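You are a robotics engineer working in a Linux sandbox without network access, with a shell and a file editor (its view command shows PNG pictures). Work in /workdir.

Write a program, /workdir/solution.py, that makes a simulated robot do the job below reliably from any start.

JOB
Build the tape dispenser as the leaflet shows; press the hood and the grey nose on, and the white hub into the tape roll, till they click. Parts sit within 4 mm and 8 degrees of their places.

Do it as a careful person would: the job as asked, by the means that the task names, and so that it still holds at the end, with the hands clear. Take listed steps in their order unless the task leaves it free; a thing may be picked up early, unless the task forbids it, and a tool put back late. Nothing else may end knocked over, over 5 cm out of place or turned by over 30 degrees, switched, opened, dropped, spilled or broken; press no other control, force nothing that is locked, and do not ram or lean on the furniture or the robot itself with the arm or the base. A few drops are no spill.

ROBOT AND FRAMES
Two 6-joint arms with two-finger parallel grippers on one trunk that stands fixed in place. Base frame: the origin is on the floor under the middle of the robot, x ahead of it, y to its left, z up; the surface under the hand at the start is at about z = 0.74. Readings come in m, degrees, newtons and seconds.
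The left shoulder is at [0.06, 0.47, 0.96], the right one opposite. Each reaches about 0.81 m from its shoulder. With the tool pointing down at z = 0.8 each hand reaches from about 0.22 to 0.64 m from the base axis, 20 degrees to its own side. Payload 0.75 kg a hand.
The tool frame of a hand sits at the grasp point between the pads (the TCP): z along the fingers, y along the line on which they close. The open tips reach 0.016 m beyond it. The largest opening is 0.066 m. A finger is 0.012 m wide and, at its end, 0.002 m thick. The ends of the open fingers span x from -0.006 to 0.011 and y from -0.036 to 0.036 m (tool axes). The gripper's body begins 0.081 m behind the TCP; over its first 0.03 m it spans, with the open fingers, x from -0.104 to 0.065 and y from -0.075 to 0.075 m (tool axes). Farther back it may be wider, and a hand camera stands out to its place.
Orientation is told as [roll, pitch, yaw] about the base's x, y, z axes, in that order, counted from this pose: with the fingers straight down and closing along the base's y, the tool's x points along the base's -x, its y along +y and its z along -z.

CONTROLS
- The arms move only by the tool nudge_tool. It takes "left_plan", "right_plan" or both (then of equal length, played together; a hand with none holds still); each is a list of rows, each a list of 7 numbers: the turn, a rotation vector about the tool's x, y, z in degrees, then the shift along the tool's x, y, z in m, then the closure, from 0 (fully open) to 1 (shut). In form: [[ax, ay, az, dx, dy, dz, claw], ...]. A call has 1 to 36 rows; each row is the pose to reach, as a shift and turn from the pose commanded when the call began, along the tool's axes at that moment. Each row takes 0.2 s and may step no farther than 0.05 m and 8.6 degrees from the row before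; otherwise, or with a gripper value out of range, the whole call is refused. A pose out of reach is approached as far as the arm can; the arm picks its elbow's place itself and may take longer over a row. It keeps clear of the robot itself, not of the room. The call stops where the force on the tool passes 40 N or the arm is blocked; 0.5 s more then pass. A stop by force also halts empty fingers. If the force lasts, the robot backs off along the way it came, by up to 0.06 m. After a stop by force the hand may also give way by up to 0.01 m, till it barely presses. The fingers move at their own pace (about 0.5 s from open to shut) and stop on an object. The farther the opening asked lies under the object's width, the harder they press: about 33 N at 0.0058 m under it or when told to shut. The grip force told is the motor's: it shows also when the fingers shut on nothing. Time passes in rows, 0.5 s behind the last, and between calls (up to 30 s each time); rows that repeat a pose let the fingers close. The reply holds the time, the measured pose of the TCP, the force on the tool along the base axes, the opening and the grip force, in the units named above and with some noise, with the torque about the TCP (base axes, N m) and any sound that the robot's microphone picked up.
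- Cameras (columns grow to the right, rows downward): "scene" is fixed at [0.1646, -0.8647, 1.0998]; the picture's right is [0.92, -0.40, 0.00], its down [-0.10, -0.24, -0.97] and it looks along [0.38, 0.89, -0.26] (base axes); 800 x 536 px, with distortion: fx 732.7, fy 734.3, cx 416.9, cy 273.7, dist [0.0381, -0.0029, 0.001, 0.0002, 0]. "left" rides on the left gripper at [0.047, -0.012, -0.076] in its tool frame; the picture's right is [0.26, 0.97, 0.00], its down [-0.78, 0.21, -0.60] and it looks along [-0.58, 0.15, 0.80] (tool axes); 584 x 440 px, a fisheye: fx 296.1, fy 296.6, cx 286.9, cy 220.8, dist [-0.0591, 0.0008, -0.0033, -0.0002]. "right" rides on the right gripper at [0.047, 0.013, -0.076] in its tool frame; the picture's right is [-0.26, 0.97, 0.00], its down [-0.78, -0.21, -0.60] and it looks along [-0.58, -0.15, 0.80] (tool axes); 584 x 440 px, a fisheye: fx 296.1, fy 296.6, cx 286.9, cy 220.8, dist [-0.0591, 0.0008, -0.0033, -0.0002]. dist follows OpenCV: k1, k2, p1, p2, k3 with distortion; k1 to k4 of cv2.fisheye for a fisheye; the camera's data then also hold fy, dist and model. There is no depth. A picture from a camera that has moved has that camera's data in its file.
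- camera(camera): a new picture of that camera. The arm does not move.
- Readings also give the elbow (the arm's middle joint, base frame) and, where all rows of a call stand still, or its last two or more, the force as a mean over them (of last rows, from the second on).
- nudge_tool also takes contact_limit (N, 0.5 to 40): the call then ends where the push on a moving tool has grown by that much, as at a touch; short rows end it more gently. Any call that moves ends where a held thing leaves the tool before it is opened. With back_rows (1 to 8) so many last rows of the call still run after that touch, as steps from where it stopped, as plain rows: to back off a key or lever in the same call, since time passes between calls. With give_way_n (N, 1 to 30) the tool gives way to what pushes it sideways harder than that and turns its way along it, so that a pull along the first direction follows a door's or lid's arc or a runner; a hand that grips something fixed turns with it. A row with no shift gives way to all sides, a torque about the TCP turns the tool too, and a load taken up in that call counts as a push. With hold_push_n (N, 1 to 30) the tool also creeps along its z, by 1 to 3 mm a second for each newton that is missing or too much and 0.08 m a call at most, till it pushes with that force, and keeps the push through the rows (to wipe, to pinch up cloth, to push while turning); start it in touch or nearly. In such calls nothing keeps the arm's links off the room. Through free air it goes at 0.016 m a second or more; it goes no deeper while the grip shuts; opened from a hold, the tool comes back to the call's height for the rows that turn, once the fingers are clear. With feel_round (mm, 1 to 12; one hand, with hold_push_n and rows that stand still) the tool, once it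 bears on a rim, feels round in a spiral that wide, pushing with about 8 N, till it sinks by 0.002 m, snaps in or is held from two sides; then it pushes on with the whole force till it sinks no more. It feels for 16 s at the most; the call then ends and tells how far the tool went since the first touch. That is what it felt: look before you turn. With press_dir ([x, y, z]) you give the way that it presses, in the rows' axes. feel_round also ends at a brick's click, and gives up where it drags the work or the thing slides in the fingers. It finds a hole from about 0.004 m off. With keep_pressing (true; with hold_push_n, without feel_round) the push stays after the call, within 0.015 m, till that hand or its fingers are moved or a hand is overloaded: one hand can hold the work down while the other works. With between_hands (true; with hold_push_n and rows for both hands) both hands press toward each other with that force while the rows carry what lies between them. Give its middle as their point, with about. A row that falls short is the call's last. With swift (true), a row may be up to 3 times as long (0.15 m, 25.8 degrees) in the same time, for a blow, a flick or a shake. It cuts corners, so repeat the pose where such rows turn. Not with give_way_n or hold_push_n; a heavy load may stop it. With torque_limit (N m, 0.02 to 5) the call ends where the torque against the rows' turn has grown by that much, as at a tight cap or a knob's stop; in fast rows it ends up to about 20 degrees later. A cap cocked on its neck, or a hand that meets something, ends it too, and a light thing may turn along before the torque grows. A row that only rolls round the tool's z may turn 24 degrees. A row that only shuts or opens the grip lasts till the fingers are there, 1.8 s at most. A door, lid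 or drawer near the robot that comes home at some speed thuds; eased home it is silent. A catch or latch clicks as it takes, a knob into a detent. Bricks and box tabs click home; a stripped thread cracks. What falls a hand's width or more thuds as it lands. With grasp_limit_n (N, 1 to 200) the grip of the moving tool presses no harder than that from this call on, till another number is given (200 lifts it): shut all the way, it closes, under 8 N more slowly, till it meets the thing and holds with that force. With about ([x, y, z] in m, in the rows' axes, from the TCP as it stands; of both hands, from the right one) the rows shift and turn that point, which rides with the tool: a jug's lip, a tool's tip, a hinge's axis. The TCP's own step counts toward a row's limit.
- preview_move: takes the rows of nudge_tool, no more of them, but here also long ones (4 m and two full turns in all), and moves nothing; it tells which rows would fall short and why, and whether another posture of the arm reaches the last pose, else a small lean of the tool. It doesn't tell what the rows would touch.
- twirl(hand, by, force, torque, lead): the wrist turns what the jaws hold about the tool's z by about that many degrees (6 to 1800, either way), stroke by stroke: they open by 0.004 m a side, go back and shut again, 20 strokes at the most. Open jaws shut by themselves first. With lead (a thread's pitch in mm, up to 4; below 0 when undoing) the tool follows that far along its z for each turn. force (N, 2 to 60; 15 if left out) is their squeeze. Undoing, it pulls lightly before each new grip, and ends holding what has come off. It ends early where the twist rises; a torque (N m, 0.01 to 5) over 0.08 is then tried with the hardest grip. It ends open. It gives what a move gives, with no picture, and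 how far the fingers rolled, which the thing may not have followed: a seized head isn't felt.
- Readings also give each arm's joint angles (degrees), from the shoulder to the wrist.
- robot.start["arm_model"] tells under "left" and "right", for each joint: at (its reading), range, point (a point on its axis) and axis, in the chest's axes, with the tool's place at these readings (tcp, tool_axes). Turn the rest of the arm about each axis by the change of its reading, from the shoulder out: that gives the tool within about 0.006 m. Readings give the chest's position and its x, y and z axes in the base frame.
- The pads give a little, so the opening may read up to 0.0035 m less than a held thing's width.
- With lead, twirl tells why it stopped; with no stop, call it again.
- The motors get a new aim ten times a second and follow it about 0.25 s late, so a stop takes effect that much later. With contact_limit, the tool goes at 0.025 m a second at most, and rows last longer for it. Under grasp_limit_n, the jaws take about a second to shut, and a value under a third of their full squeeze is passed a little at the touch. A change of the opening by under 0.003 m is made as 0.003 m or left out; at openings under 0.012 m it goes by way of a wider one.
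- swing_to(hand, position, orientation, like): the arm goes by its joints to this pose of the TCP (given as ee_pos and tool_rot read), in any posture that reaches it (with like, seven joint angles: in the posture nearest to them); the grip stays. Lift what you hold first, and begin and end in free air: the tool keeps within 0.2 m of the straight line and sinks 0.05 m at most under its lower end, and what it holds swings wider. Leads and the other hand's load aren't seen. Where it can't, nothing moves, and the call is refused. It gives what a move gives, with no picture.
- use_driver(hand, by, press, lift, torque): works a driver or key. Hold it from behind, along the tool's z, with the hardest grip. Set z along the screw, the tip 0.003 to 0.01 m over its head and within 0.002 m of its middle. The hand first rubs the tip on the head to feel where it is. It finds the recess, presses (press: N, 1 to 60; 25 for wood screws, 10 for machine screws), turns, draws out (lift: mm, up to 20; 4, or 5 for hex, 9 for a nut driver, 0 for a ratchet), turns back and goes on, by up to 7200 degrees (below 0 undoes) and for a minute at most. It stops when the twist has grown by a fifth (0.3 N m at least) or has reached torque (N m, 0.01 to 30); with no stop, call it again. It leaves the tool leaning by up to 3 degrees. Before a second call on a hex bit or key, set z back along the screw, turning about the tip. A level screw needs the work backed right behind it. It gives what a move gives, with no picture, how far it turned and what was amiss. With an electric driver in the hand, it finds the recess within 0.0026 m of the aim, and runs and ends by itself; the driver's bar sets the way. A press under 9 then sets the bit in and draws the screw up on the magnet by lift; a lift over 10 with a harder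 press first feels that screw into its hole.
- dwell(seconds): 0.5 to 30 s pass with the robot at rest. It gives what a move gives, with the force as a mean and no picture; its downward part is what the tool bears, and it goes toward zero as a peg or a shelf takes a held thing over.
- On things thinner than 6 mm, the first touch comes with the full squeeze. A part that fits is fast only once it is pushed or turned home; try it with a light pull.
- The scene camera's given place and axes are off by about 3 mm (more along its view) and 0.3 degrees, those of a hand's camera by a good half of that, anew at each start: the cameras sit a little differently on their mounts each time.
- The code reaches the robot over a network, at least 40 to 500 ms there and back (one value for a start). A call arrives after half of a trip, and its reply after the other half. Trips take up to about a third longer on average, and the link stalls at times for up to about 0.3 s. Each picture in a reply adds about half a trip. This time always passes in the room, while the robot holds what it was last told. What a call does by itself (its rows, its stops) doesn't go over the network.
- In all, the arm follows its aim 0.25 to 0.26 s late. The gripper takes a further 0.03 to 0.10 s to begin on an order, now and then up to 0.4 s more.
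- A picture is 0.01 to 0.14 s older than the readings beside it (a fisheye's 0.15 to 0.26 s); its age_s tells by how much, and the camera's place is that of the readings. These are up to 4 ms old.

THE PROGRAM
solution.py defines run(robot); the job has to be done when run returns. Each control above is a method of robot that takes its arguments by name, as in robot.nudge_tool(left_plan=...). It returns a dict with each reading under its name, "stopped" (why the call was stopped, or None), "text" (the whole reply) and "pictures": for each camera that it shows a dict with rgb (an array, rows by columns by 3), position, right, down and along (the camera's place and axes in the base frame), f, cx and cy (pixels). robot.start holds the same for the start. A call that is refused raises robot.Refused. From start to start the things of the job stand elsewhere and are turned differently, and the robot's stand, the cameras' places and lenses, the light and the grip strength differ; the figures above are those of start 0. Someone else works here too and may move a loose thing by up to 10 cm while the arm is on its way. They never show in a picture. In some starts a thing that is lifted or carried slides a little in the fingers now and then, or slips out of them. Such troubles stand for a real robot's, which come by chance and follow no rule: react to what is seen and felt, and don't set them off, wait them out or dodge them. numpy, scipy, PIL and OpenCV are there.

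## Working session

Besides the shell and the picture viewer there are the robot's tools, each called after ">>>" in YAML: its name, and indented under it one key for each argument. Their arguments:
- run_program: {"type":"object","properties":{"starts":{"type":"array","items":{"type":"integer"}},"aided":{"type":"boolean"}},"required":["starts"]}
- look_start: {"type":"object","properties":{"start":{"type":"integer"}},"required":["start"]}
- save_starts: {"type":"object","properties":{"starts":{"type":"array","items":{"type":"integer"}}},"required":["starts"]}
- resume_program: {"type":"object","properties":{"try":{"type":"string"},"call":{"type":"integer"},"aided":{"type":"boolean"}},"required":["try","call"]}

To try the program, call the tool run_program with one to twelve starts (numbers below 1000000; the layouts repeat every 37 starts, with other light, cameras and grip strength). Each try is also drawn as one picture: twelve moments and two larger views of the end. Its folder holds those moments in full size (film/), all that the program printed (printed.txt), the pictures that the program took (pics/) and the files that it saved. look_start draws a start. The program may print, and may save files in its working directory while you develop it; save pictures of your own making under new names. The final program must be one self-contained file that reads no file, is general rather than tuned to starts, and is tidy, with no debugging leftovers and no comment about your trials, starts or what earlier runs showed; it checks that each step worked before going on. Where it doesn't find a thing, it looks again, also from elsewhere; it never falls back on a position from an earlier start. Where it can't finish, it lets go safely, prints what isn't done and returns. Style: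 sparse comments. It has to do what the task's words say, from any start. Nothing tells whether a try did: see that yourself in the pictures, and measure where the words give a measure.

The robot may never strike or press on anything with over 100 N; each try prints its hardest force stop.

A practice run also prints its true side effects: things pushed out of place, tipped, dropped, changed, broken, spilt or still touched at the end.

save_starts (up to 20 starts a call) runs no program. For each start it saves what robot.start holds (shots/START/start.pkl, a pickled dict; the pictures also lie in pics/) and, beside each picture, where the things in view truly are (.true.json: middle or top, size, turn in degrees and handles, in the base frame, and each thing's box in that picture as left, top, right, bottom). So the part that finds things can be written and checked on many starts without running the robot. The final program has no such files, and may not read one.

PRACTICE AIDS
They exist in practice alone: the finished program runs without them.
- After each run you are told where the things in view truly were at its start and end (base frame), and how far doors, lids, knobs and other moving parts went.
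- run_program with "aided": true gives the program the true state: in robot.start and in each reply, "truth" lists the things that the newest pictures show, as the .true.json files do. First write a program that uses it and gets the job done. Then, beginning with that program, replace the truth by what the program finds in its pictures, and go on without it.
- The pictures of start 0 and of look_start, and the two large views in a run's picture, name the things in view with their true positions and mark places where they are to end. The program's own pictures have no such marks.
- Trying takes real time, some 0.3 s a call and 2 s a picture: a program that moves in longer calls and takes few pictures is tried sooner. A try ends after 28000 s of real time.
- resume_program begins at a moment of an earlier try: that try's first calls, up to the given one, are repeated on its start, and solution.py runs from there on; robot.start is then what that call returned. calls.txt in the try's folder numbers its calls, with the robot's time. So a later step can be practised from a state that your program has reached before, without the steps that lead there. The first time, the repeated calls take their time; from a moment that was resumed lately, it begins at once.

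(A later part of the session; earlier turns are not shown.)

```bash
cd /workdir && cat src/h_plan.py
```

```text
# ---------------------------------------------------------------- planning

SAFE = 0.02
HARDEST = 16
PARKED = {"left": pose((0.27, 0.47, 1.02), DOWN), "right": pose((0.27, -0.47, 1.02), DOWN)}


def arm_room(arm, q, things, cloud):
    """The room around the forearm and the points that ride with the tool."""
    tool = arm.tool_at(q)
    places = apply(arm.to_work, arm.chain.links(q)[1])
    bones = np.vstack([np.linspace(places[2], places[3], 9), np.linspace(places[3], tool[:3, 3], 7)[:2]])
    return min(nearest(apply(tool, cloud), things, SAFE), nearest(bones, things, SAFE + 0.04) - 0.04)


class Planner:
    def __init__(self, bench):
        self.bench, self.rng = bench, np.random.default_rng(0)

    def obstacles(self, arm, *without):
        return self.bench.things(*without) + self.bench.clutter(arm)

    def cloud(self, arm):
        load = [apply(arm.held.grip, arm.held.shape.edges[::6, :3])] if arm.held else []
        return np.vstack([BODY_POINTS, finger_points(arm.gap)[::3], *load])

    def path(self, arm, goal):
        """Joint angles to pass on the way to others: straight if that is clear, else over the top."""
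        things, cloud, start = self.obstacles(arm), self.cloud(arm), arm.q
        ends = [(arm.tool_at(q)[:3, 3], arm_room(arm, q, things, cloud)) for q in (start, goal)]
        tried = []
        for lift, fold in ((0, 0), (5, 0), (10, 0), (16, 0), (14, 0.6), (24, 0.3), (30, 0.7), (45, 0.7)):
            raised = np.array([0, -lift * (1 + fold), lift * fold * 1.2, 0, 0, 0]) * DEG
            points = [start + raised, goal + raised, goal] if lift else [goal]
            worst = 0.0
            for a, b in zip([start, *points], points):
                for q in np.linspace(a, b, 2 + int(np.abs((b - a) * [1, 1, 0.8, 0.4, 0.4, 0.25]).sum() / (2.5 * DEG)))[1:]:
                    here = arm.tool_at(q)[:3, 3]
                    need = min(SAFE, *(room - MM + 0.25 * np.linalg.norm(here - end) for end, room in ends))
                    worst = min(worst, arm_room(arm, q, things, cloud) - need + 1e-6)
                    if worst < -0.015:
                        break
            if worst == 0:
                return points
            tried.append((worst, -lift, points))
        worst, _, points = max(tried, key=lambda t: t[:2])
        if worst < -0.012:
            raise Trouble(f"there is no clear way for the {arm.side} arm")
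        return points

    def travel(self, arm, T, speed=0.18, gap=None):
        goal = arm.solve(T)
        if not arm.chain.slack(goal) > DEG:
            raise Trouble(f"the {arm.side} arm can't reach that far")
        arm.anchor()
        for q in self.path(arm, goal):
            arm.follow([q], speed, gap=gap)

    def park(self, arm):
        place = arm.to_work @ PARKED[arm.side]
        if np.linalg.norm(arm.tool[:3, 3] - place[:3, 3]) > 0.06:
            self.travel(arm, place, 0.22)

    def make_room(self, arm):
        for other in self.bench.arms:
            if other is not arm:
                self.park(other)

    def is_clear(self, arm):
        return arm_room(arm, arm.q, self.obstacles(arm), self.cloud(arm)) > 0.6 * SAFE

    def opening(self, part, grasp, tool, margins):
        """How far the fingers can be open at a part: by one of so many mm more than its width."""
        def merit(margin):
            return nearest(apply(tool, finger_points(grasp.opening(margin))), self.bench.things(part), 3 * MM) + 0.3 * margin * MM

        return grasp.opening(max(margins, key=merit))

    def route(self, part, goals):
        """Legs of: arm, grasp, how the part is left, and where."""
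        for ease, askew in ((1, False),) if part.grip is not None else ((0, False), (1, False), (0, True), (1, True)):
            route = Route(self.bench, part, goals, ease, askew)
            if route.legs:
                trace(part.name, 'route %.1f' % route.cost, ease, [(a.side, round(g.width * 1e3), g.turn is not None, h, round(np.degrees(np.arccos(-(T @ g.tool)[2, 2])))) for a, g, h, T in route.legs])  # DEV
                return route.legs
        raise NoRoute(f"the {part.name} is out of reach")

    def aside(self, arm):
        """A free place on the board at which the arm can put its part down as it is."""
        part = arm.held
        spots, rooms = self.bench.free_spots(part)
        spots, turned = spots[rooms > min(0.012, rooms.max() - MM)], (arm.tool @ part.grip)[:3, :3]
        places = np.array([part.kind.lying(R @ turned, *spot[:2], 0) for spot in spots for R in spins(Z, 30)])
        costs = arm.strain(places @ inv(part.grip), 1)
        if not np.isfinite(costs.min()):
            raise Trouble(f"there is no place for the {part.name}")
        return places[costs.argmin()]

    def poke(self, part):
        """An arm and a pose of its tool, with the shut fingers on the middle of the part's top."""
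        top = apply(part.pose, Z * (1 - cast(Z, -Z[None], [(part.shape, HERE)])[0][0]))
        leans = [(0, UPRIGHT)] + [(a, rot(R @ X * a * DEG)) for a in (10, 20, 30, 40, 50) for R in spins(Z, 30)]
        tilts, turns = (np.array(v) for v in zip(*((a, lean @ R @ DOWN) for a, lean in leans for R in spins(Z, 30))))
        tips = np.array([(-0.8, 0, 16.2), (4.2, 0, 16.3), (9.2, 0, 16.2)]) * MM
        tools = np.array([pose(top - R @ tips[(tips @ R[2]).argmin()], R) for R in turns])
        costs = np.array([arm.strain(tools) + (tilts / 25) ** 2 for arm in self.bench.arms])
        for a, k in zip(*np.unravel_index(np.argsort(costs, axis=None)[:150], costs.shape)):
            arm, tool, things = self.bench.arms[a], shifted(tools[k], Z * 4 * MM), self.bench.things() + self.bench.furniture
            if costs[a, k] < HARDEST and nearest(apply(tool, finger_points(0)), things, SAFE) > 3 * MM:
                if arm_room(arm, arm.solve(tool), things, BODY_POINTS) > 0.7 * SAFE:
                    return arm, tools[k]
        raise Trouble(f"no hand can press on the {part.name}")

    def first_clear(self, arm, tools, costs):
        things, cloud = self.obstacles(arm), self.cloud(arm)
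        for k in np.argsort(costs)[:60]:
            if np.isfinite(costs[k]) and arm_room(arm, arm.solve(tools[k]), things, cloud) > 0.9 * SAFE:
                return k
        return None

    def viewpoint(self, arm, target, distance, direction):
        """A clear pose of the tool from which its camera sees the target about along a direction, or None."""
        leans = [(0, 0)] + [(a, b) for a in (12, 24, 36, 48) for b in range(0, 360, 45)]
        direction, first = unit(direction), unit(np.cross(direction, Y + 0.01 * X))
        sights = [rot(rot(direction * bearing * DEG) @ first * lean * DEG) @ direction for lean, bearing in leans]
        tools = np.vstack([camera_poses(target - along * distance, along) for along in sights]) @ inv(arm.mount)
        costs = np.repeat([(lean / 25) ** 2 for lean, _ in leans], len(tools) // len(leans)) + arm.strain(tools)
        k = self.first_clear(arm, tools, costs + 0.3 * np.nan_to_num(np.abs(arm.solve(tools) - arm.q).sum(1)))
        return None if k is None else tools[k]

    def lookout(self, arm, places, wanted):
        """The clear pose of the tool that shows most of the wanted places on the table, and how much."""
        lens, offset = arm.lens, self.rng.uniform(-35, 35, 3) * (1, 1, 0)
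        eyes = (np.array([(x, y, 250) for x in (-190, -120, -50, 20) for y in range(-360, 330, 70)]) + offset) * MM
        cameras = np.vstack([camera_poses(eye, unit(unit((eye - arm.shoulder) * (1, 1, 0)) * 0.3 - Z)) for eye in eyes])
        strain = arm.strain(cameras @ inv(arm.mount))
        cameras, strain = cameras[strain < 2], strain[strain < 2]
        lens.pose, lens.hiding = HERE, fingers(FULL_GAP, inv(arm.mount))
        grid = np.mgrid[:lens.size[1]:4, :lens.size[0]:4][::-1].transpose(1, 2, 0).astype(float)
        free = np.zeros(grid.shape[:2], np.float32)
        free[lens.covers(grid)] = lens.meets(grid[lens.covers(grid)], [])[2] == ANY
        seen_from = (places - cameras[:, None, :3, 3]) @ cameras[:, :3, :3]
        uv = lens.project(seen_from)
        shown = lens.sample(uv / 4, cv2.erode(free, np.ones((7, 7)))) * lens.covers(uv, 20) * lens.sharpness(np.linalg.norm(seen_from, axis=2))
        gains = shown @ wanted
        k = self.first_clear(arm, cameras @ inv(arm.mount), -gains / (1 + 0.1 * strain))
        return (None, 0.0) if k is None else (cameras[k] @ inv(arm.mount), gains[k])


def camera_poses(eye, along):
    """Poses of a hand's camera, all round its line of sight, which passes a little above the finger tips."""
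    right = unit(np.cross(along, Y + 0.01 * X))
    camera = pose(eye, np.array([right, np.cross(along, right), along]).T)
    return np.array([camera @ pose(R=R @ rot(X * -8 * DEG)) for R in spins(Z, 20)])


def way_out(tool):
    """The direction in which open fingers come to a part and leave it: between back and up."""
    up = Z - tool[:3, 1] * tool[2, 1]
    return unit(up - tool[:3, 2])


class Route:
    """The cheapest chain of holds that brings a part to one of its goals: at once, by setting it down, or by a hand-over.
    With an ease of 1 it makes do with less room."""

    def __init__(self, bench, part, goals, ease=0, askew=False):
        self.bench, self.part, self.ease, arms = bench, part, ease, bench.arms
        self.checked, self.things = {}, bench.things(part) + bench.furniture
        self.cost, self.legs = np.inf, []
        holder = next((arm for arm in arms if arm.held is part), None)
        self.set_grasps(part.kind.grasps + ([part.grasp.moved_to(inv(part.grip))] if holder else self.turned_grasps() if askew else []))
        own = np.array([grasp.cost for _, grasp in self.holds])
        special = np.tile(np.arange(len(self.grasps)) >= len(part.kind.grasps), len(arms))
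        if holder:
            first = np.where(special & [arm is holder for arm, _ in self.holds], 0.0, np.inf)
        else:
            first = self.verified(np.array([part.pose]), 2.5 * MM)[0] + own
            first += [4 * sum(arm is a and np.abs(grasp.tool - g.tool).max() < 0.3 for a, g in part.failed) for arm, grasp in self.holds]
        if np.isfinite(first.min()):
            square = np.array([grasp.turn is None for _, grasp in self.holds])
            last = self.verified(np.array(goals), 0.8 * MM, square) + np.tile(self.poor_sight(np.array(goals)), len(arms))
            if np.isfinite(last.min()):
                self.search(first, last, goals, np.where(special, np.inf, own))

    def set_grasps(self, grasps):
        self.grasps, self.tools = grasps, np.array([grasp.tool for grasp in grasps])
        self.holds = [(arm, grasp) for arm in self.bench.arms for grasp in grasps]

    def turned_grasps(self):
        """Grasps that meet a part askew, for one that can't be reached squarely."""
        place, shape = self.part.pose, self.part.shape
        self.set_grasps([g.askew(place[2, :3], a * DEG, shape) for g in self.part.kind.grasps for a in (-33, -24, -16, -8, 8, 16, 24, 33)
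                         if abs(place[2, :3] @ g.tool[:3, 1]) < 0.45 and place[2, :3] @ g.tool[:3, 2] < -0.3])
        able = (self.strains(np.array([place]))[0].reshape(len(self.bench.arms), -1) < HARDEST).any(0)
        return [g for g, ok in zip(self.grasps, able) if ok and shape.distance(apply(g.tool, finger_points(g.opening(8))), 2 * MM).min() > MM]

    def poor_sight(self, goals):
        """A camera that looks straight down tells best how the part stands over its seat."""
        sight = (goals[:, None, 2, :3] * (self.tools[:, :3, :3] @ unit([-47, 0, 86]))).sum(-1)
        return 1.5 * (1 + sight)

    def strains(self, places, rise=0.035):
        """The cost of each hold with the part at each place."""
        tools = places[:, None] @ self.tools
        raised = tools.copy()
        raised[..., 2, 3] += rise
        tips = tools[..., 2, 3] + tools[..., 2, :3] @ TIP - np.abs(tools[..., 2, 1]) * np.array([g.opening(8) for g in self.grasps]) / 2
        under = np.where(tips < np.array([apply(T, self.part.shape.points)[:, 2].min() for T in places])[:, None] - 8 * MM, np.inf, 0)
        return np.hstack([np.maximum(arm.strain(tools, self.ease), arm.strain(raised, self.ease)) + (under if rise else 0) for arm in self.bench.arms])

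    def tightness(self, place, h, least):
        """The cost of having little room for a hold; infinite with less than the least."""
        arm, grasp = self.holds[h]
        tool = place @ grasp.tool
        key = (arm.side, least, round(grasp.width, 4), (np.rint(tool[:3] * (300, 300, 300, 2000)) + 0.0).tobytes())
        if key not in self.checked:
            cloud = np.vstack([finger_points(grasp.opening(9 if least > MM else 3)), finger_points(grasp.width)[::2]])
            rooms, least, body = [np.inf, np.inf], least - self.ease * MM, (6 - 2.5 * self.ease) * MM
            for back in (0, 0.015, 0.04):
                T = shifted(tool, way_out(tool) * back)
                q = arm.solve(T)
                rooms[0] = min(rooms[0], nearest(apply(T, cloud), self.things, 8 * MM))
                rooms[1] = min(rooms[1], arm_room(arm, q, self.things, BODY_POINTS) if rooms[0] > least and np.isfinite(q[1]) else 0)
                if rooms[1] < body:
                    break
            self.checked[key] = np.inf if rooms[1] < body else 2 * (1 - (rooms[0] - least) / (8 * MM - least)) ** 3 + (2 - 2 * rooms[1] / SAFE) ** 2
        return self.checked[key]

    def verified(self, places, least, allowed=True):
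        costs = np.where(allowed, self.strains(places), np.inf)
        for s, h in np.argwhere(costs < HARDEST):
            costs[s, h] += self.tightness(places[s], h, least)
        return np.where(costs < HARDEST, costs, np.inf)

    def set_down_places(self):
        kind, chosen = self.part.kind, []
        spots, rooms = self.bench.free_spots(self.part)
        reaches = [np.linalg.norm(spots - arm.shoulder, axis=1) for arm in self.bench.arms]
        for reach in (*reaches, np.maximum(*reaches)):
            merit = np.where(rooms > 0.012, 5 * rooms - np.abs(reach - 0.5) - 0.2 * np.linalg.norm(spots - self.part.pose[:3, 3], axis=1), -np.inf)
            chosen += peaks(merit, spots, 0.07, 2)
        return [kind.lying(about_z(a * DEG) @ R @ same, *spots[k, :2], 0) for k in set(chosen) for R, period in kind.stands
                for same in kind.same for a in range(0, period, 15)]

    def hand_over_places(self):
        rng = np.random.default_rng(0)
        middles = apply(self.bench.arms[0].to_work, rng.uniform((0.33, -0.1, 0.87), (0.47, 0.1, 0.96), (700, 3)))
        return [pose(p, R) for p, R in zip(middles, Rotation.from_quat(rng.normal(size=(700, 4))).as_matrix())]

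    def hands_agree(self, h1, h2):
        g1, g2 = self.holds[h1][1], self.holds[h2][1]
        cloud = apply(inv(g1.tool) @ g2.tool, np.vstack([BODY_POINTS, finger_points(g2.opening())]))
        return nearest(cloud, fingers(g1.opening(8)), 0.01) > 0.008 and nearest(cloud, [(HAND, HERE)], 0.03) > 0.025

    def search(self, first, last, goals, own):
        closing = last.min(0)
        if (first + closing).min() < 5:
            h = (first + closing).argmin()
            self.cost, self.legs = (first + closing)[h], [(*self.holds[h], "seat", goals[last[:, h].argmin()])]
            return
        places = {"board": self.set_down_places(), "air": self.hand_over_places() if self.part.kind.radius > 0.04 else []}
        costs = {how: self.strains(np.array(P), 0.035 * (how == "board")) for how, P in places.items() if P}
        side = np.array([arm.side for arm, _ in self.holds])
        tips, along = (np.tile(v, (len(self.bench.arms), 1)) for v in (self.tools[:, :3, :3] @ TIP + self.tools[:, :3, 3], self.tools[:, :3, 2]))
        pair = None if "air" not in costs else np.where((side[:, None] != side) & (along @ along.T < 0.3) & (np.linalg.norm(tips[:, None] - tips, axis=2) > 0.025), 1 + along @ along.T, np.inf)
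        paid = set()
        for _ in range(300):
            levels, links = [first], []
            for _ in range(2):
                level, link = self.transfers(levels[-1], costs, pair)
                levels, links = levels + [level + own], links + [link]
            n, h = np.unravel_index((levels + closing).argmin(), (3, len(first)))
            total, legs, sound = levels[n][h] + closing[h], [(*self.holds[h], "seat", goals[last[:, h].argmin()])], True
            if not np.isfinite(total):
                return
            for link in links[:n][::-1]:
                how, s, before = link[h]
                for k in (before, h):
                    if (how, s, k) not in paid:
                        paid.add((how, s, k))
                        extra = self.tightness(places[how][s], k, 2.5 * MM)
                        costs[how][s, k] += extra
                        sound &= extra < 1
                if how == "air" and not self.hands_agree(before, h):
                    pair[before, h], sound = np.inf, False
                h, legs = before, [(*self.holds[before], how, places[how][s])] + legs
            if sound:
                self.cost, self.legs = total, legs
                return

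    @staticmethod
    def transfers(level, costs, pair):
        """The cost of getting to each hold by one more change of grip, and how."""
        best, link = np.full(len(level), np.inf), {}
        for how, C in costs.items():
            if how == "board":
                givers = (level + C).argmin(1)
                options = [(givers, (level + C).min(1)[:, None] + C + 3)]
            else:
                options = [(np.full(len(C), h), level[h] + C[:, h, None] + C + pair[h] + 4) for h in np.argsort(level)[:12] if np.isfinite(level[h])]
            for givers, table in options:
                stations, values = table.argmin(0), table.min(0)
                for h in np.flatnonzero(values < best):
                    best[h], link[h] = values[h], (how, stations[h], givers[stations[h]])
        return best, link
```

```bash
cd /workdir && cat src/j_job.py; cat build.sh; cat tmp/rec.py tmp/p_job.py tmp/ed.py
```

```text
# ---------------------------------------------------------------- handling the parts

SQUEEZE = 4.2 * MM
CARRYING = 0.12
PRESSING = 33


class Hands:
    def __init__(self, bench, planner):
        self.bench, self.planner = bench, planner

    def confirm(self, part, view):
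        """Corrects a part's pose by a new picture, which has to show it about where it was taken to be."""
        fit = self.bench.fit_part(part, part.pose, [view], spread((1.5, 1.5, 0.7), (1, 1, 2)))
        trace('  confirm', round(fit.quality, 2), fit.count, fmt(difference(fit.pose, part.pose, part.middle)), 'loc', round(view.fit.quality, 2))  # DEV
        if not view.located or fit.quality < part.kind.plainness:
            part.sure = False
            raise Trouble(f"the {part.name} is not where it was")
        part.pose = fit.pose

    def reach_for(self, arm, part, grasp, out):
        """Brings the open fingers round a part, from a little way out."""
        for attempt in range(3):
            tool = part.pose @ grasp.tool
            arm.approach(shifted(tool, out * 0.016), out)
            arm.glide(tool, 0.025)
            self.bench.look(arm)
            miss = difference(inv(tool) @ arm.tool, HERE, TIP)
            trace('  at grasp', fmt(miss))  # DEV
            if np.abs(miss[:3]).max() < (1.5 + attempt) * MM:
                return
            arm.glide(shifted(tool, out * 0.03))
        raise Trouble(f"the {arm.side} hand does not get to the {part.name}")

    def close_on(self, arm, part, grasp):
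        grip = inv(arm.tool) @ part.pose
        arm.set_gap(0)
        if not grasp.least - SQUEEZE < arm.gap < grasp.width + 3 * MM:
            part.sure = part.grip is not None
            raise Trouble(f"the fingers missed the {part.name}")
        # The pads centre the part and mostly square it up.
        settling = difference(inv(grasp.tool), grip, TIP) * (0, 1, 0, 0.7, 0, 0.7)
        grip, grasp = motion(settling, TIP) @ grip, copy.copy(grasp)
        if grasp.turn is not None:
            square = arm.gap < grasp.least + 0.5 * MM
            grip = motion(np.r_[0, 0, 0, grip[:3, :3] @ grasp.turn * (1 if square else 0.4)], TIP) @ grip
            grasp.width, grasp.turn = (grasp.least, None) if square else (arm.gap + MM, grasp.turn)
            trace('  askew', square, arm.gap)  # DEV
        part.grip, part.grasp, arm.held = grip, grasp, part

    def pick(self, arm, part, grasp):
        self.planner.make_room(arm)
        tool = part.pose @ grasp.tool
        out = way_out(tool)
        part.failed.append((arm, grasp))
        self.planner.travel(arm, shifted(tool, out * 0.045), gap=self.planner.opening(part, grasp, tool, (14, 11, 9)))
        self.confirm(part, self.bench.look(arm))
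        self.reach_for(arm, part, grasp, out)
        self.close_on(arm, part, grasp)
        self.watch(arm, (1.5, 0.6, 1.5), 1 if grasp.turn is None else 5)
        arm.glide(shifted(arm.tool, Z * 0.035), 0.05)
        self.watch(arm)
        part.failed.pop()

    def watch(self, arm, shift=0.4, turn=0.3):
        """Looks where the hand is and how its part sits in it."""
        part = arm.held
        if arm.gap < part.grasp.least - SQUEEZE:
            raise Trouble(f"the {part.name} has slipped out")
        self.bench.fit_grip(arm, self.bench.look(arm), shift, turn)
        part.pose = arm.tool @ part.grip

    def let_go(self, arm):
        part = arm.held
        part.pose, part.grip, arm.held = arm.tool @ part.grip, None, None
        arm.set_gap(self.planner.opening(part, part.grasp, arm.tool, (8, 6, 4.5)))
        arm.glide(shifted(arm.tool, way_out(arm.tool) * 0.04), free=False)

    def set_down(self, arm, place):
        part = arm.held
        self.planner.travel(arm, shifted(place, Z * 0.02) @ inv(part.grip), CARRYING)
        self.watch(arm)
        arm.approach(shifted(place, Z * 0.004) @ inv(part.grip), Z)
        arm.glide(shifted(place, Z * -MM) @ inv(part.grip), 0.02, free=False)
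        self.let_go(arm)
        part.pose = level(part.pose @ inv(place)) @ place
        self.confirm(part, self.bench.look(arm))

    def hand_over(self, giver, place, taker, grasp):
        part = giver.held
        self.planner.travel(giver, place @ inv(part.grip), CARRYING)
        self.watch(giver)
        tool = part.pose @ grasp.tool
        out = -tool[:3, 2]
        self.planner.travel(taker, shifted(tool, out * 0.05), gap=grasp.opening(24))
        for distance in (0.018, 0, None):
            view = self.bench.look(taker)
            fit = Fit([view], [(part.shape, part.pose)], self.bench.things() + view.others[:-1], spread(3, 2), part.middle, 2.5, 4)
            trace('  passing', round(fit.quality, 2), fit.count, fmt(difference(fit.move, HERE, part.middle)), 'loc', round(view.fit.quality, 2))  # DEV
            if fit.quality < 0.35:
                raise Trouble(f"the {taker.side} hand does not see the {part.name}")
            part.pose = taker.tool @ taker.mount @ inv(view.pose) @ part.kind.spun_like(fit.move @ part.pose, part.pose)
            if distance is not None:
                taker.approach(shifted(part.pose @ grasp.tool, out * distance), out)
        given = part.grasp
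        self.close_on(taker, part, grasp)
        giver.held = None
        giver.set_gap(given.opening(12))
        giver.glide(shifted(giver.tool, giver.tool[:3, 2] * -0.05))
        self.watch(taker, (1.5, 0.6, 1.5), 1.5)
        self.planner.park(giver)

    def hover(self, arm, seat, over):
        """Lines the part up just above its seat."""
        part = arm.held
        for attempt in range(6):
            arm.approach(over(seat.depth + 2.5 * MM), Z)
            self.watch(arm)
            aim, points = over(seat.depth) @ part.grip, part.shape.points
            low = apply(aim, points)[:, 2]
            foot = points[low < low.min() + 4 * MM]
            miss = (apply(part.pose, foot) - apply(part.kind.spun_like(aim, part.pose), foot))[:, :2]
            trace('  hover', fmt(seat.miss(part, part.pose)), 'foot', (np.abs(miss).max(0) * 1e3), 'servo', fmt(arm.last_miss)[:3])  # DEV
            if np.abs(miss).max() < seat.play * (1 + attempt / 4):
                return

    def sink(self, arm, seat, over):
        """Lowers the part into its seat. Tells whether it went in."""
        part = arm.held

        def entered():
            trace('  sunk', fmt(seat.miss(part, arm.tool @ part.grip)), arm.force, arm.heard)  # DEV
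            return seat.miss(part, arm.tool @ part.grip)[2] < seat.depth - 3 * MM

        arm.glide(over(seat.depth - 6.5 * MM), 0.02, free=False)
        if not entered():
            arm.feel_round(8, 3)
            if not entered():
                return False
        if not arm.clicked:
            arm.glide(over(seat.drop - 0.5 * MM), 0.02, free=False)
        return entered()

    def insert(self, arm, seat, goal):
        part, local = arm.held, inv(seat.host.pose) @ shifted(goal, -Z * seat.drop)

        def over(height):
            return shifted(seat.host.pose @ local, Z * height) @ inv(part.grip)

        self.planner.travel(arm, over(seat.depth + 0.02), CARRYING)
        self.watch(arm)
        for _ in range(4):
            self.hover(arm, seat, over)
            arm.heard = ""
            if self.sink(arm, seat, over):
                break
            arm.glide(over(seat.depth + 0.018))
        else:
            raise Trouble(f"the {part.name} does not go in")
        if seat.clicks:
            arm.press(PRESSING)
        part.clicked = arm.clicked
        self.let_go(arm)
        part.pose = seat.host.pose @ local
        self.confirm(part, self.bench.look(arm))
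        trace(' seated', fmt(seat.miss(part, part.pose)), part.clicked)  # DEV

    def push(self, part):
        """Presses a part home with the shut fingers."""
        arm, tool = self.planner.poke(part)
        self.planner.make_room(arm)
        self.planner.travel(arm, shifted(tool, Z * 0.03), gap=0)
        self.bench.look(arm)
        arm.approach(shifted(tool, Z * 0.004), Z)
        arm.heard = ""
        arm.glide(shifted(tool, Z * -MM), 0.02, free=False)
        arm.press(PRESSING + 4)
        part.clicked, part.pushes = arm.clicked, part.pushes + 1
        arm.glide(shifted(arm.tool, Z * 0.035), free=False)
        self.confirm(part, self.bench.look(arm))

    def recover(self):
        """Gets both hands clear of whatever they are at, and notes what has been lost."""
        for arm in self.bench.arms:
            part = arm.held
            if part:
                arm.set_gap(0)
            if part and arm.gap < part.grasp.least - SQUEEZE:
                print(f"The {part.name} has fallen.")
                part.pose, part.grip, part.sure, arm.held = arm.tool @ part.grip, None, False, None
                part.pose = self.bench.dropped(part, part.pose)
            with contextlib.suppress(Trouble):
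                if not arm.held and not self.planner.is_clear(arm):
                    arm.set_gap(min(FULL_GAP, arm.gap + 8 * MM))
                    arm.glide(shifted(arm.tool, way_out(arm.tool) * 0.035), free=False)
        for arm in self.bench.arms:
            with contextlib.suppress(Trouble):
                if arm.held and not self.planner.is_clear(arm):
                    arm.glide(shifted(arm.tool, Z * 0.03), free=False)

    def stand_down(self):
        """Lays down what the hands hold, and takes them away."""
        self.recover()
        for arm in sorted(self.bench.arms, key=lambda a: a.held is not None):
            with contextlib.suppress(Trouble):
                if arm.held:
                    self.set_down(arm, self.planner.aside(arm))
            with contextlib.suppress(Trouble):
                self.planner.park(arm)


# ---------------------------------------------------------------- the job

class Job:
    def __init__(self, robot):
        self.robot, self.bench = robot, Bench(robot)
        bench, self.planner = self.bench, Planner(self.bench)
        self.finder, self.hands = Finder(bench, self.planner), Hands(bench, self.planner)
        base, hood = bench.base, bench.hood
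        self.steps = [(bench.weights, [Seat(base, at(0, y, 24), 16, 1) for y in (-38, -70)]),
                      ([hood], [Seat(base, at(0, -54, 22), 20, 1, clicks=True)]),
                      ([bench.nose], [Seat(hood, at(0, -18, 38.5), 12, 0.7, clicks=True)]),
                      ([bench.roller], [Seat(hood, at(0, 16, 34.25), 10, 1.2, drop=2)]),
                      (bench.plates, [Seat(base, at(x, 42, 47), 16, 0.6) for x in (19, -19)]),
                      ([bench.hub], [Seat(bench.roll, HERE, 14, 0.8, clicks=True)]),
                      ([bench.wheel], [Seat(base, at(0, 42, 75, QUARTER_Y), 16, 1)])]

    def settle(self, part, seat):
        """Finishes with a part that lies in its seat."""
        bench = self.bench
        if seat.clicks and not part.clicked and part.pushes < 2:
            return self.hands.push(part)
        home = seat.home(part, part.pose)
        part.pose, part.seat = level(part.pose @ inv(home)) @ home, seat
        if part is bench.hub:
            bench.wheel.pose, bench.wheel.sure = part.pose, True
            bench.parts = [p for p in bench.parts if p not in (bench.hub, bench.roll)] + [bench.wheel]
        else:
            bench.built.append(part)

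    def advance(self, part, seats):
        """Takes the next step that brings a part nearer to a seat."""
        if not seats[0].host.sure:
            return self.finder.find(seats[0].host)
        if not part.sure:
            return self.finder.find(part, [seat.home(part, HERE if part.pose is None else part.pose) for seat in seats])
        for seat in seats:
            if part.grip is None and seat.holds(part, part.pose):
                return self.settle(part, seat)
        goals = [(seat, shifted(goal, Z * seat.drop)) for seat in seats for goal in seat.goals(part)]
        legs = self.planner.route(part, [goal for _, goal in goals])
        arm, grasp, how, place = legs[0]
        if arm.held is not part:
            self.hands.pick(arm, part, grasp)
        elif how == "board":
            self.hands.set_down(arm, place)
        elif how == "air":
            self.hands.hand_over(arm, place, *legs[1][:2])
        else:
            self.hands.insert(arm, next(seat for seat, goal in goals if goal is place), place)

    def install(self, parts, seats):
        def nearness(p):
            return 9 if p.pose is None else -min(np.linalg.norm(p.middle - arm.shoulder) for arm in self.bench.arms)

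        waiting = sorted((p for p in parts if not p.seat), key=nearness)
        for _ in range(30 * len(waiting)):
            part = waiting[0]
            try:
                self.advance(part, [seat for seat in seats if all(p.seat is not seat for p in parts)])
            except (Trouble, self.robot.Refused) as trouble:
                print(f"Trying again, as {trouble}.")
                trace('TROUBLE', trouble)  # DEV
                self.hands.recover()
                if isinstance(trouble, NoRoute) and part.grip is not None:
                    self.hands.stand_down()
                elif isinstance(trouble, NoRoute):
                    part.sure, waiting = False, waiting[::-1]
            waiting = [p for p in waiting if not p.seat]
            if not waiting:
                return
        if waiting:
            raise Failure(f"the {waiting[0].name} could not be fitted")

    def review(self):
        """Looks the dispenser over. Tells whether all that shows is still in its place."""
        bench = self.bench
        views = self.finder.look_round(apply(bench.base.pose, np.array([0, -10, 60]) * MM), 0.22)
        for part in [p for p in bench.built if p.seat and p not in bench.weights]:
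            fit = bench.fit_part(part, part.pose, views, spread(2, 2))
            trace(' review', part.name, round(fit.quality, 2), fit.count, fmt(part.seat.miss(part, fit.pose)))  # DEV
            if fit.count > 30 and (fit.quality < 0.7 * part.kind.plainness or not part.seat.holds(part, fit.pose)):
                part.seat, part.sure = None, False
                bench.built.remove(part)
        return not self.left_to_do()

    def left_to_do(self):
        return [f"{'pressing home' if part.seat else 'fitting'} the {part.name}" for parts, seats in self.steps for part in parts
                if not part.seat or seats[0].clicks > part.clicked]

    def build(self):
        bench = self.bench
        self.finder.get_bearings()
        self.finder.take_stock([bench.hood, *bench.weights, bench.nose])
        for _ in range(2):
            for parts, seats in self.steps:
                self.install(parts, seats)
            if self.review():
                break


def run(robot):
    job = Job(robot)
    try:
        job.build()
    except Exception as reason:
        traceback.print_exc(file=sys.stdout)  # DEV
        print(f"Stopping, as {reason}.")
    job.hands.stand_down()
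    left = job.left_to_do()
    print("Not done: " + ", ".join(left) + "." if left else "The tape dispenser is built.")
#!/bin/bash
# build.sh [extra dev files appended]; without extras the lines marked "# DEV" are stripped
cd /workdir
if [ $# -eq 0 ]; then cat src/*.py | grep -v '# DEV$' > solution.py; else cat src/*.py "$@" > solution.py; fi
python3 -m py_compile solution.py && wc -l solution.py
import pickle, time, traceback, sys
class Recorder:
    def __init__(self, robot):
        self.robot, self.start, self.log, self.Refused = robot, robot.start, [], robot.Refused
    def __getattr__(self, name):
        def call(**kw):
            r = getattr(self.robot, name)(**kw)
            self.log.append((name, kw, {k: ({c: {a: b for a, b in p.items() if a != 'rgb'} for c, p in v.items()} if k == 'pictures' else v) for k, v in r.items()}))
            return r
        return call
    def count(self): return '#%d/p%d'%(len(self.log),sum(l[0]=='camera' for l in self.log))
    def save(self, **more):
        st = {k: ({c: {a: b for a, b in p.items() if a != 'rgb'} for c, p in v.items()} if k == 'pictures' else v) for k, v in self.start.items()}
        pickle.dump(dict(start=st, log=self.log, **more), open('log.pkl', 'wb'))
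np.set_printoptions(precision=2, suppress=True, linewidth=170)
def fmt(s): return np.r_[np.asarray(s)[:3]*1e3,np.degrees(np.asarray(s)[3:])]

MOVES=[]; REC=[]
def trace(*a): print(REC[0].count() if REC else '',*a)
def dev_run(robot, body):
    import sys
    robot=Recorder(robot); REC[:]=[robot]; out=sys.stdout; sys.stdout=open('trace.txt','w') if type(robot.robot).__name__!='Replay' else out
    try: body(robot)
    except Exception: traceback.print_exc(file=sys.stdout)
    finally:
        robot.save(moves=MOVES)
        if sys.stdout is not out:
            sys.stdout.close(); sys.stdout=out; print('\n'.join(l[:110] for l in open('trace.txt').read().split('\n') if l and not l.startswith('#'))[-420:])
plain_run=run
def run(robot): dev_run(robot,plain_run)
def sub(f,a,b,n=1):
    f='/workdir/src/'+f if '/' not in f else f
    s=open(f).read(); assert s.count(a)>=1,(f,a); assert n==0 or s.count(a)==n,(f,a,s.count(a)); open(f,'w').write(s.replace(a,b))
```

```bash
cd /workdir && cat tmp/calls.py tmp/fr.py; ls runs; cat runs/014_start16/trace.txt | head -60
```

```text
"""calls.py RUN a b | stops : summary of calls"""
from dev import *
D=pickle.load(open(glob.glob(f'../runs/{sys.argv[1]}')[0]+'/log.pkl','rb')); L=D['log']
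sel=[i for i,l in enumerate(L) if l[2].get('stopped')] if sys.argv[2]=='stops' else range(int(sys.argv[2])-1,int(sys.argv[3]))
for i in sel:
    n,k,r=L[i]
    if n=='camera': print(i+1,'camera',k['camera']); continue
    side='left' if 'left_plan' in k or k.get('hand')=='left' else 'right'; plan=k.get(side+'_plan')
    print(i+1,n[:5],side[0],plan and len(plan),plan and np.array(plan[-1])*[1,1,1,1e3,1e3,1e3,1],'q',np.array(r[side+'_joint angles'])[[0,1,3,4,5,6]].round(1),'F',r[side+'_contact_force'],'z %.4f'%r[side+'_ee_pos'][2],'gap',r[side+'_finger_gap'],r.get('heard',''),str(r['stopped'] or '')[:int(sys.argv[4]) if len(sys.argv)>4 else 60])
from dev import *
def load(d):
    D=pickle.load(open(d+'/log.pkl','rb')); st=D['start']; ch={s:Chain(st['arm_model'][s],st['chest position']) for s in('left','right')}; R=[]
    for m in D['moves']:
        if not m['free'] or m['adrift']: continue
        s=m['side']; c=ch[s]
        for n,k,r in D['log']:
            if n=='nudge_tool' and s+'_plan' in k and np.abs(c.tool(m['q'])[:3,3]-r[s+'_ee_pos']).max()<1e-5:
                R.append(dict(m,c=c,F=np.array(r[s+'_contact_force']),M=np.array(r[s+'_ft_torque']))); break
    return R
if __name__=='__main__':
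  for d in sorted(glob.glob('../runs/'+sys.argv[1])):
    R=load(d)
    for side in('left','right'):
      S=[m for m in R if m['side']==side and m['held']!='weight']
      if len(S)<25: continue
      for lam in(1e-4,0.02,0.04,0.06):
        A=[];B=[]
        for m in S:
            J=m['c'].jacobian(m['q'])[:3]; K=np.linalg.solve(J@J.T+lam**2*np.eye(3),J); sg=1-2*m['way']; T,pl,ax=m['c'].links(m['q']); r=np.hypot(*(pl[3]-pl[0])[:2])
            A.append(np.c_[(K*sg)[:,:5],K[:,1]*sg[1]*(r-0.55),K[:,1:3],K[:,1]*(r-0.55)]); B.append(m['F'])
        A=np.vstack(A);B=np.concatenate(B); co=np.linalg.lstsq(A,B,rcond=None)[0]
        print(d[-12:],side,len(S),lam,co,'rms %.2f of %.2f'%(np.std(B-A@co),B.std()))
003_start7
004_start4
005_start17
005_start23
005_start4
005_start9
006_start17
006_start4
007_start4
008_start4
009_start4
010_start4
011_start1
011_start19
012_start4
013_start10
013_start30
013_start4
014_start0
014_start10
014_start16
014_start23
#4/p1 survey left 0.256 0.624 1
#7/p2 survey left 0.133 0.423 1
#9/p3 survey left 0.107 0.331 1
#12/p4 survey left 0.072 0.236 1
#14/p5 survey left 0.07 0.193 1
#16/p6 survey left 0.047 0.135 1
#18/p7 survey left 0.035 0.114 1
#21/p8 survey left 0.033 0.102 1
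#21/p8 hood candidates [(np.float64(0.96), 0.65, array([-152., -268.,   21.])), (np.float64(-0.06), 0.0, array([ 201., -243.,   15.])), (np.float64(0.29), 0.1, array([117., -66.,  25.]))]
#21/p8 weight candidates [(np.float64(1.42), 0.82, array([115., -65.,  14.])), (np.float64(1.44), 0.84, array([133.,  92.,   3.])), (np.float64(0.23), 0.26, array([-155.,  -28.,   20.]))]
#21/p8 weight candidates [(np.float64(1.42), 0.82, array([115., -65.,  14.])), (np.float64(0.23), 0.26, array([-155.,  -28.,   20.])), (np.float64(0.22), 0.21, array([-102.,  230.,   21.]))]
#21/p8 nose candidates [(np.float64(1.27), 0.56, array([-149.,  -28.,    9.])), (np.float64(0.56), 0.27, array([104., -42.,  21.])), (np.float64(0.58), 0.14, array([-99., 245.,  10.]))]
#30/p10  inspect weight 2 (np.float64(1.42), 0.8, 349, array([-0.14,  0.06,  0.24, -0.9 , -1.16,  0.67]))
#30/p10 weight route 11.4 0 [('right', 24, False, 'board', 65), ('right', 24, False, 'seat', 40)]
#34/p11   confirm 0.92 102 [ 0.39  0.22 -0.2  -0.41 -0.18 -0.01] loc 0.76
#37/p12   at grasp [-0.57 -0.25 -0.07  0.15 -0.05  0.06]
#39/p13   grip 0.76 87  [-0.62 -0.18  0.33  0.3   0.45 -0.38] loc 0.8 gap 0.0235
Trying again, as the right arm was stopped on its way.
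#40/p13 TROUBLE the right arm was stopped on its way
#42/p13 weight route 5.1 1 [('right', 24, False, 'seat', 66)]
Trying again, as the right arm was stopped on its way.
#44/p13 TROUBLE the right arm was stopped on its way
#46/p13 weight route 5.1 1 [('right', 24, False, 'seat', 66)]
Trying again, as the right arm was stopped on its way.
#48/p13 TROUBLE the right arm was stopped on its way
#50/p13 weight route 5.1 1 [('right', 24, False, 'seat', 66)]
Trying again, as the right arm was stopped on its way.
#52/p13 TROUBLE the right arm was stopped on its way
#54/p13 weight route 5.1 1 [('right', 24, False, 'seat', 66)]
Trying again, as the right arm was stopped on its way.
#56/p13 TROUBLE the right arm was stopped on its way
#58/p13 weight route 5.1 1 [('right', 24, False, 'seat', 66)]
Trying again, as the right arm was stopped on its way.
#60/p13 TROUBLE the right arm was stopped on its way
#62/p13 weight route 5.1 1 [('right', 24, False, 'seat', 66)]
Trying again, as the right arm was stopped on its way.
#64/p13 TROUBLE the right arm was stopped on its way
#66/p13 weight route 5.1 1 [('right', 24, False, 'seat', 66)]
Trying again, as the right arm was stopped on its way.
#68/p13 TROUBLE the right arm was stopped on its way
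#70/p13 weight route 5.1 1 [('right', 24, False, 'seat', 66)]
Trying again, as the right arm was stopped on its way.
#72/p13 TROUBLE the right arm was stopped on its way
#74/p13 weight route 5.1 1 [('right', 24, False, 'seat', 66)]
Trying again, as the right arm was stopped on its way.
#76/p13 TROUBLE the right arm was stopped on its way
#78/p13 weight route 5.1 1 [('right', 24, False, 'seat', 66)]
#83/p14   grip 0.79 47  [-0.29  0.24  0.    0.01  0.01  0.05] loc 0.67 gap 0.0235
#85/p15   grip 0.56 59  [-0.13  0.01 -0.02  0.02  0.01 -0.  ] loc 0.64 gap 0.0235
#85/p15   hover [ 0.33 -0.69 19.49 -0.12 -0.18 -0.17] foot [0.42 0.79] servo [ 0.12 -0.64  0.28]
#86/p15   sunk [ 0.45  0.35  9.96 -0.3  -0.12 -0.07] [ -9.2  -12.83   5.6 ] 
#87/p15   sunk [-0.21  0.1   0.46 -0.2   0.07 -0.07] [-11.03 -15.71   5.7 ] 
#90/p16   confirm 0.75 72 [-0.26 -0.05 -0.26 -0.13 -0.2  -0.54] loc 0.71
#90/p16  seated [ 0.53 -0.19 -0.26 -0.13 -0.2  -0.3 ] False
#96/p18  inspect weight 2 (np.float64(1.43), 0.84, 366, array([   0.14,   -0.02,   -0.13,  -68.06, -166.62,    0.02]))
#96/p18 weight route 8.5 0 [('left', 40, False, 'seat', 45)]
#101/p19   confirm 0.93 148 [ 0.38 -0.07 -0.09  0.01  0.34  0.08] loc 0.86
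#104/p20   at grasp [ 1.62 -1.56  0.41  0.19  0.34  0.03]
#108/p21   at grasp [0.79 0.2  0.62 0.27 0.07 0.07]
#110/p22   grip 0.77 114  [ 0.06  0.   -0.19 -0.71  0.28  0.32] loc 0.9 gap 0.0395
```

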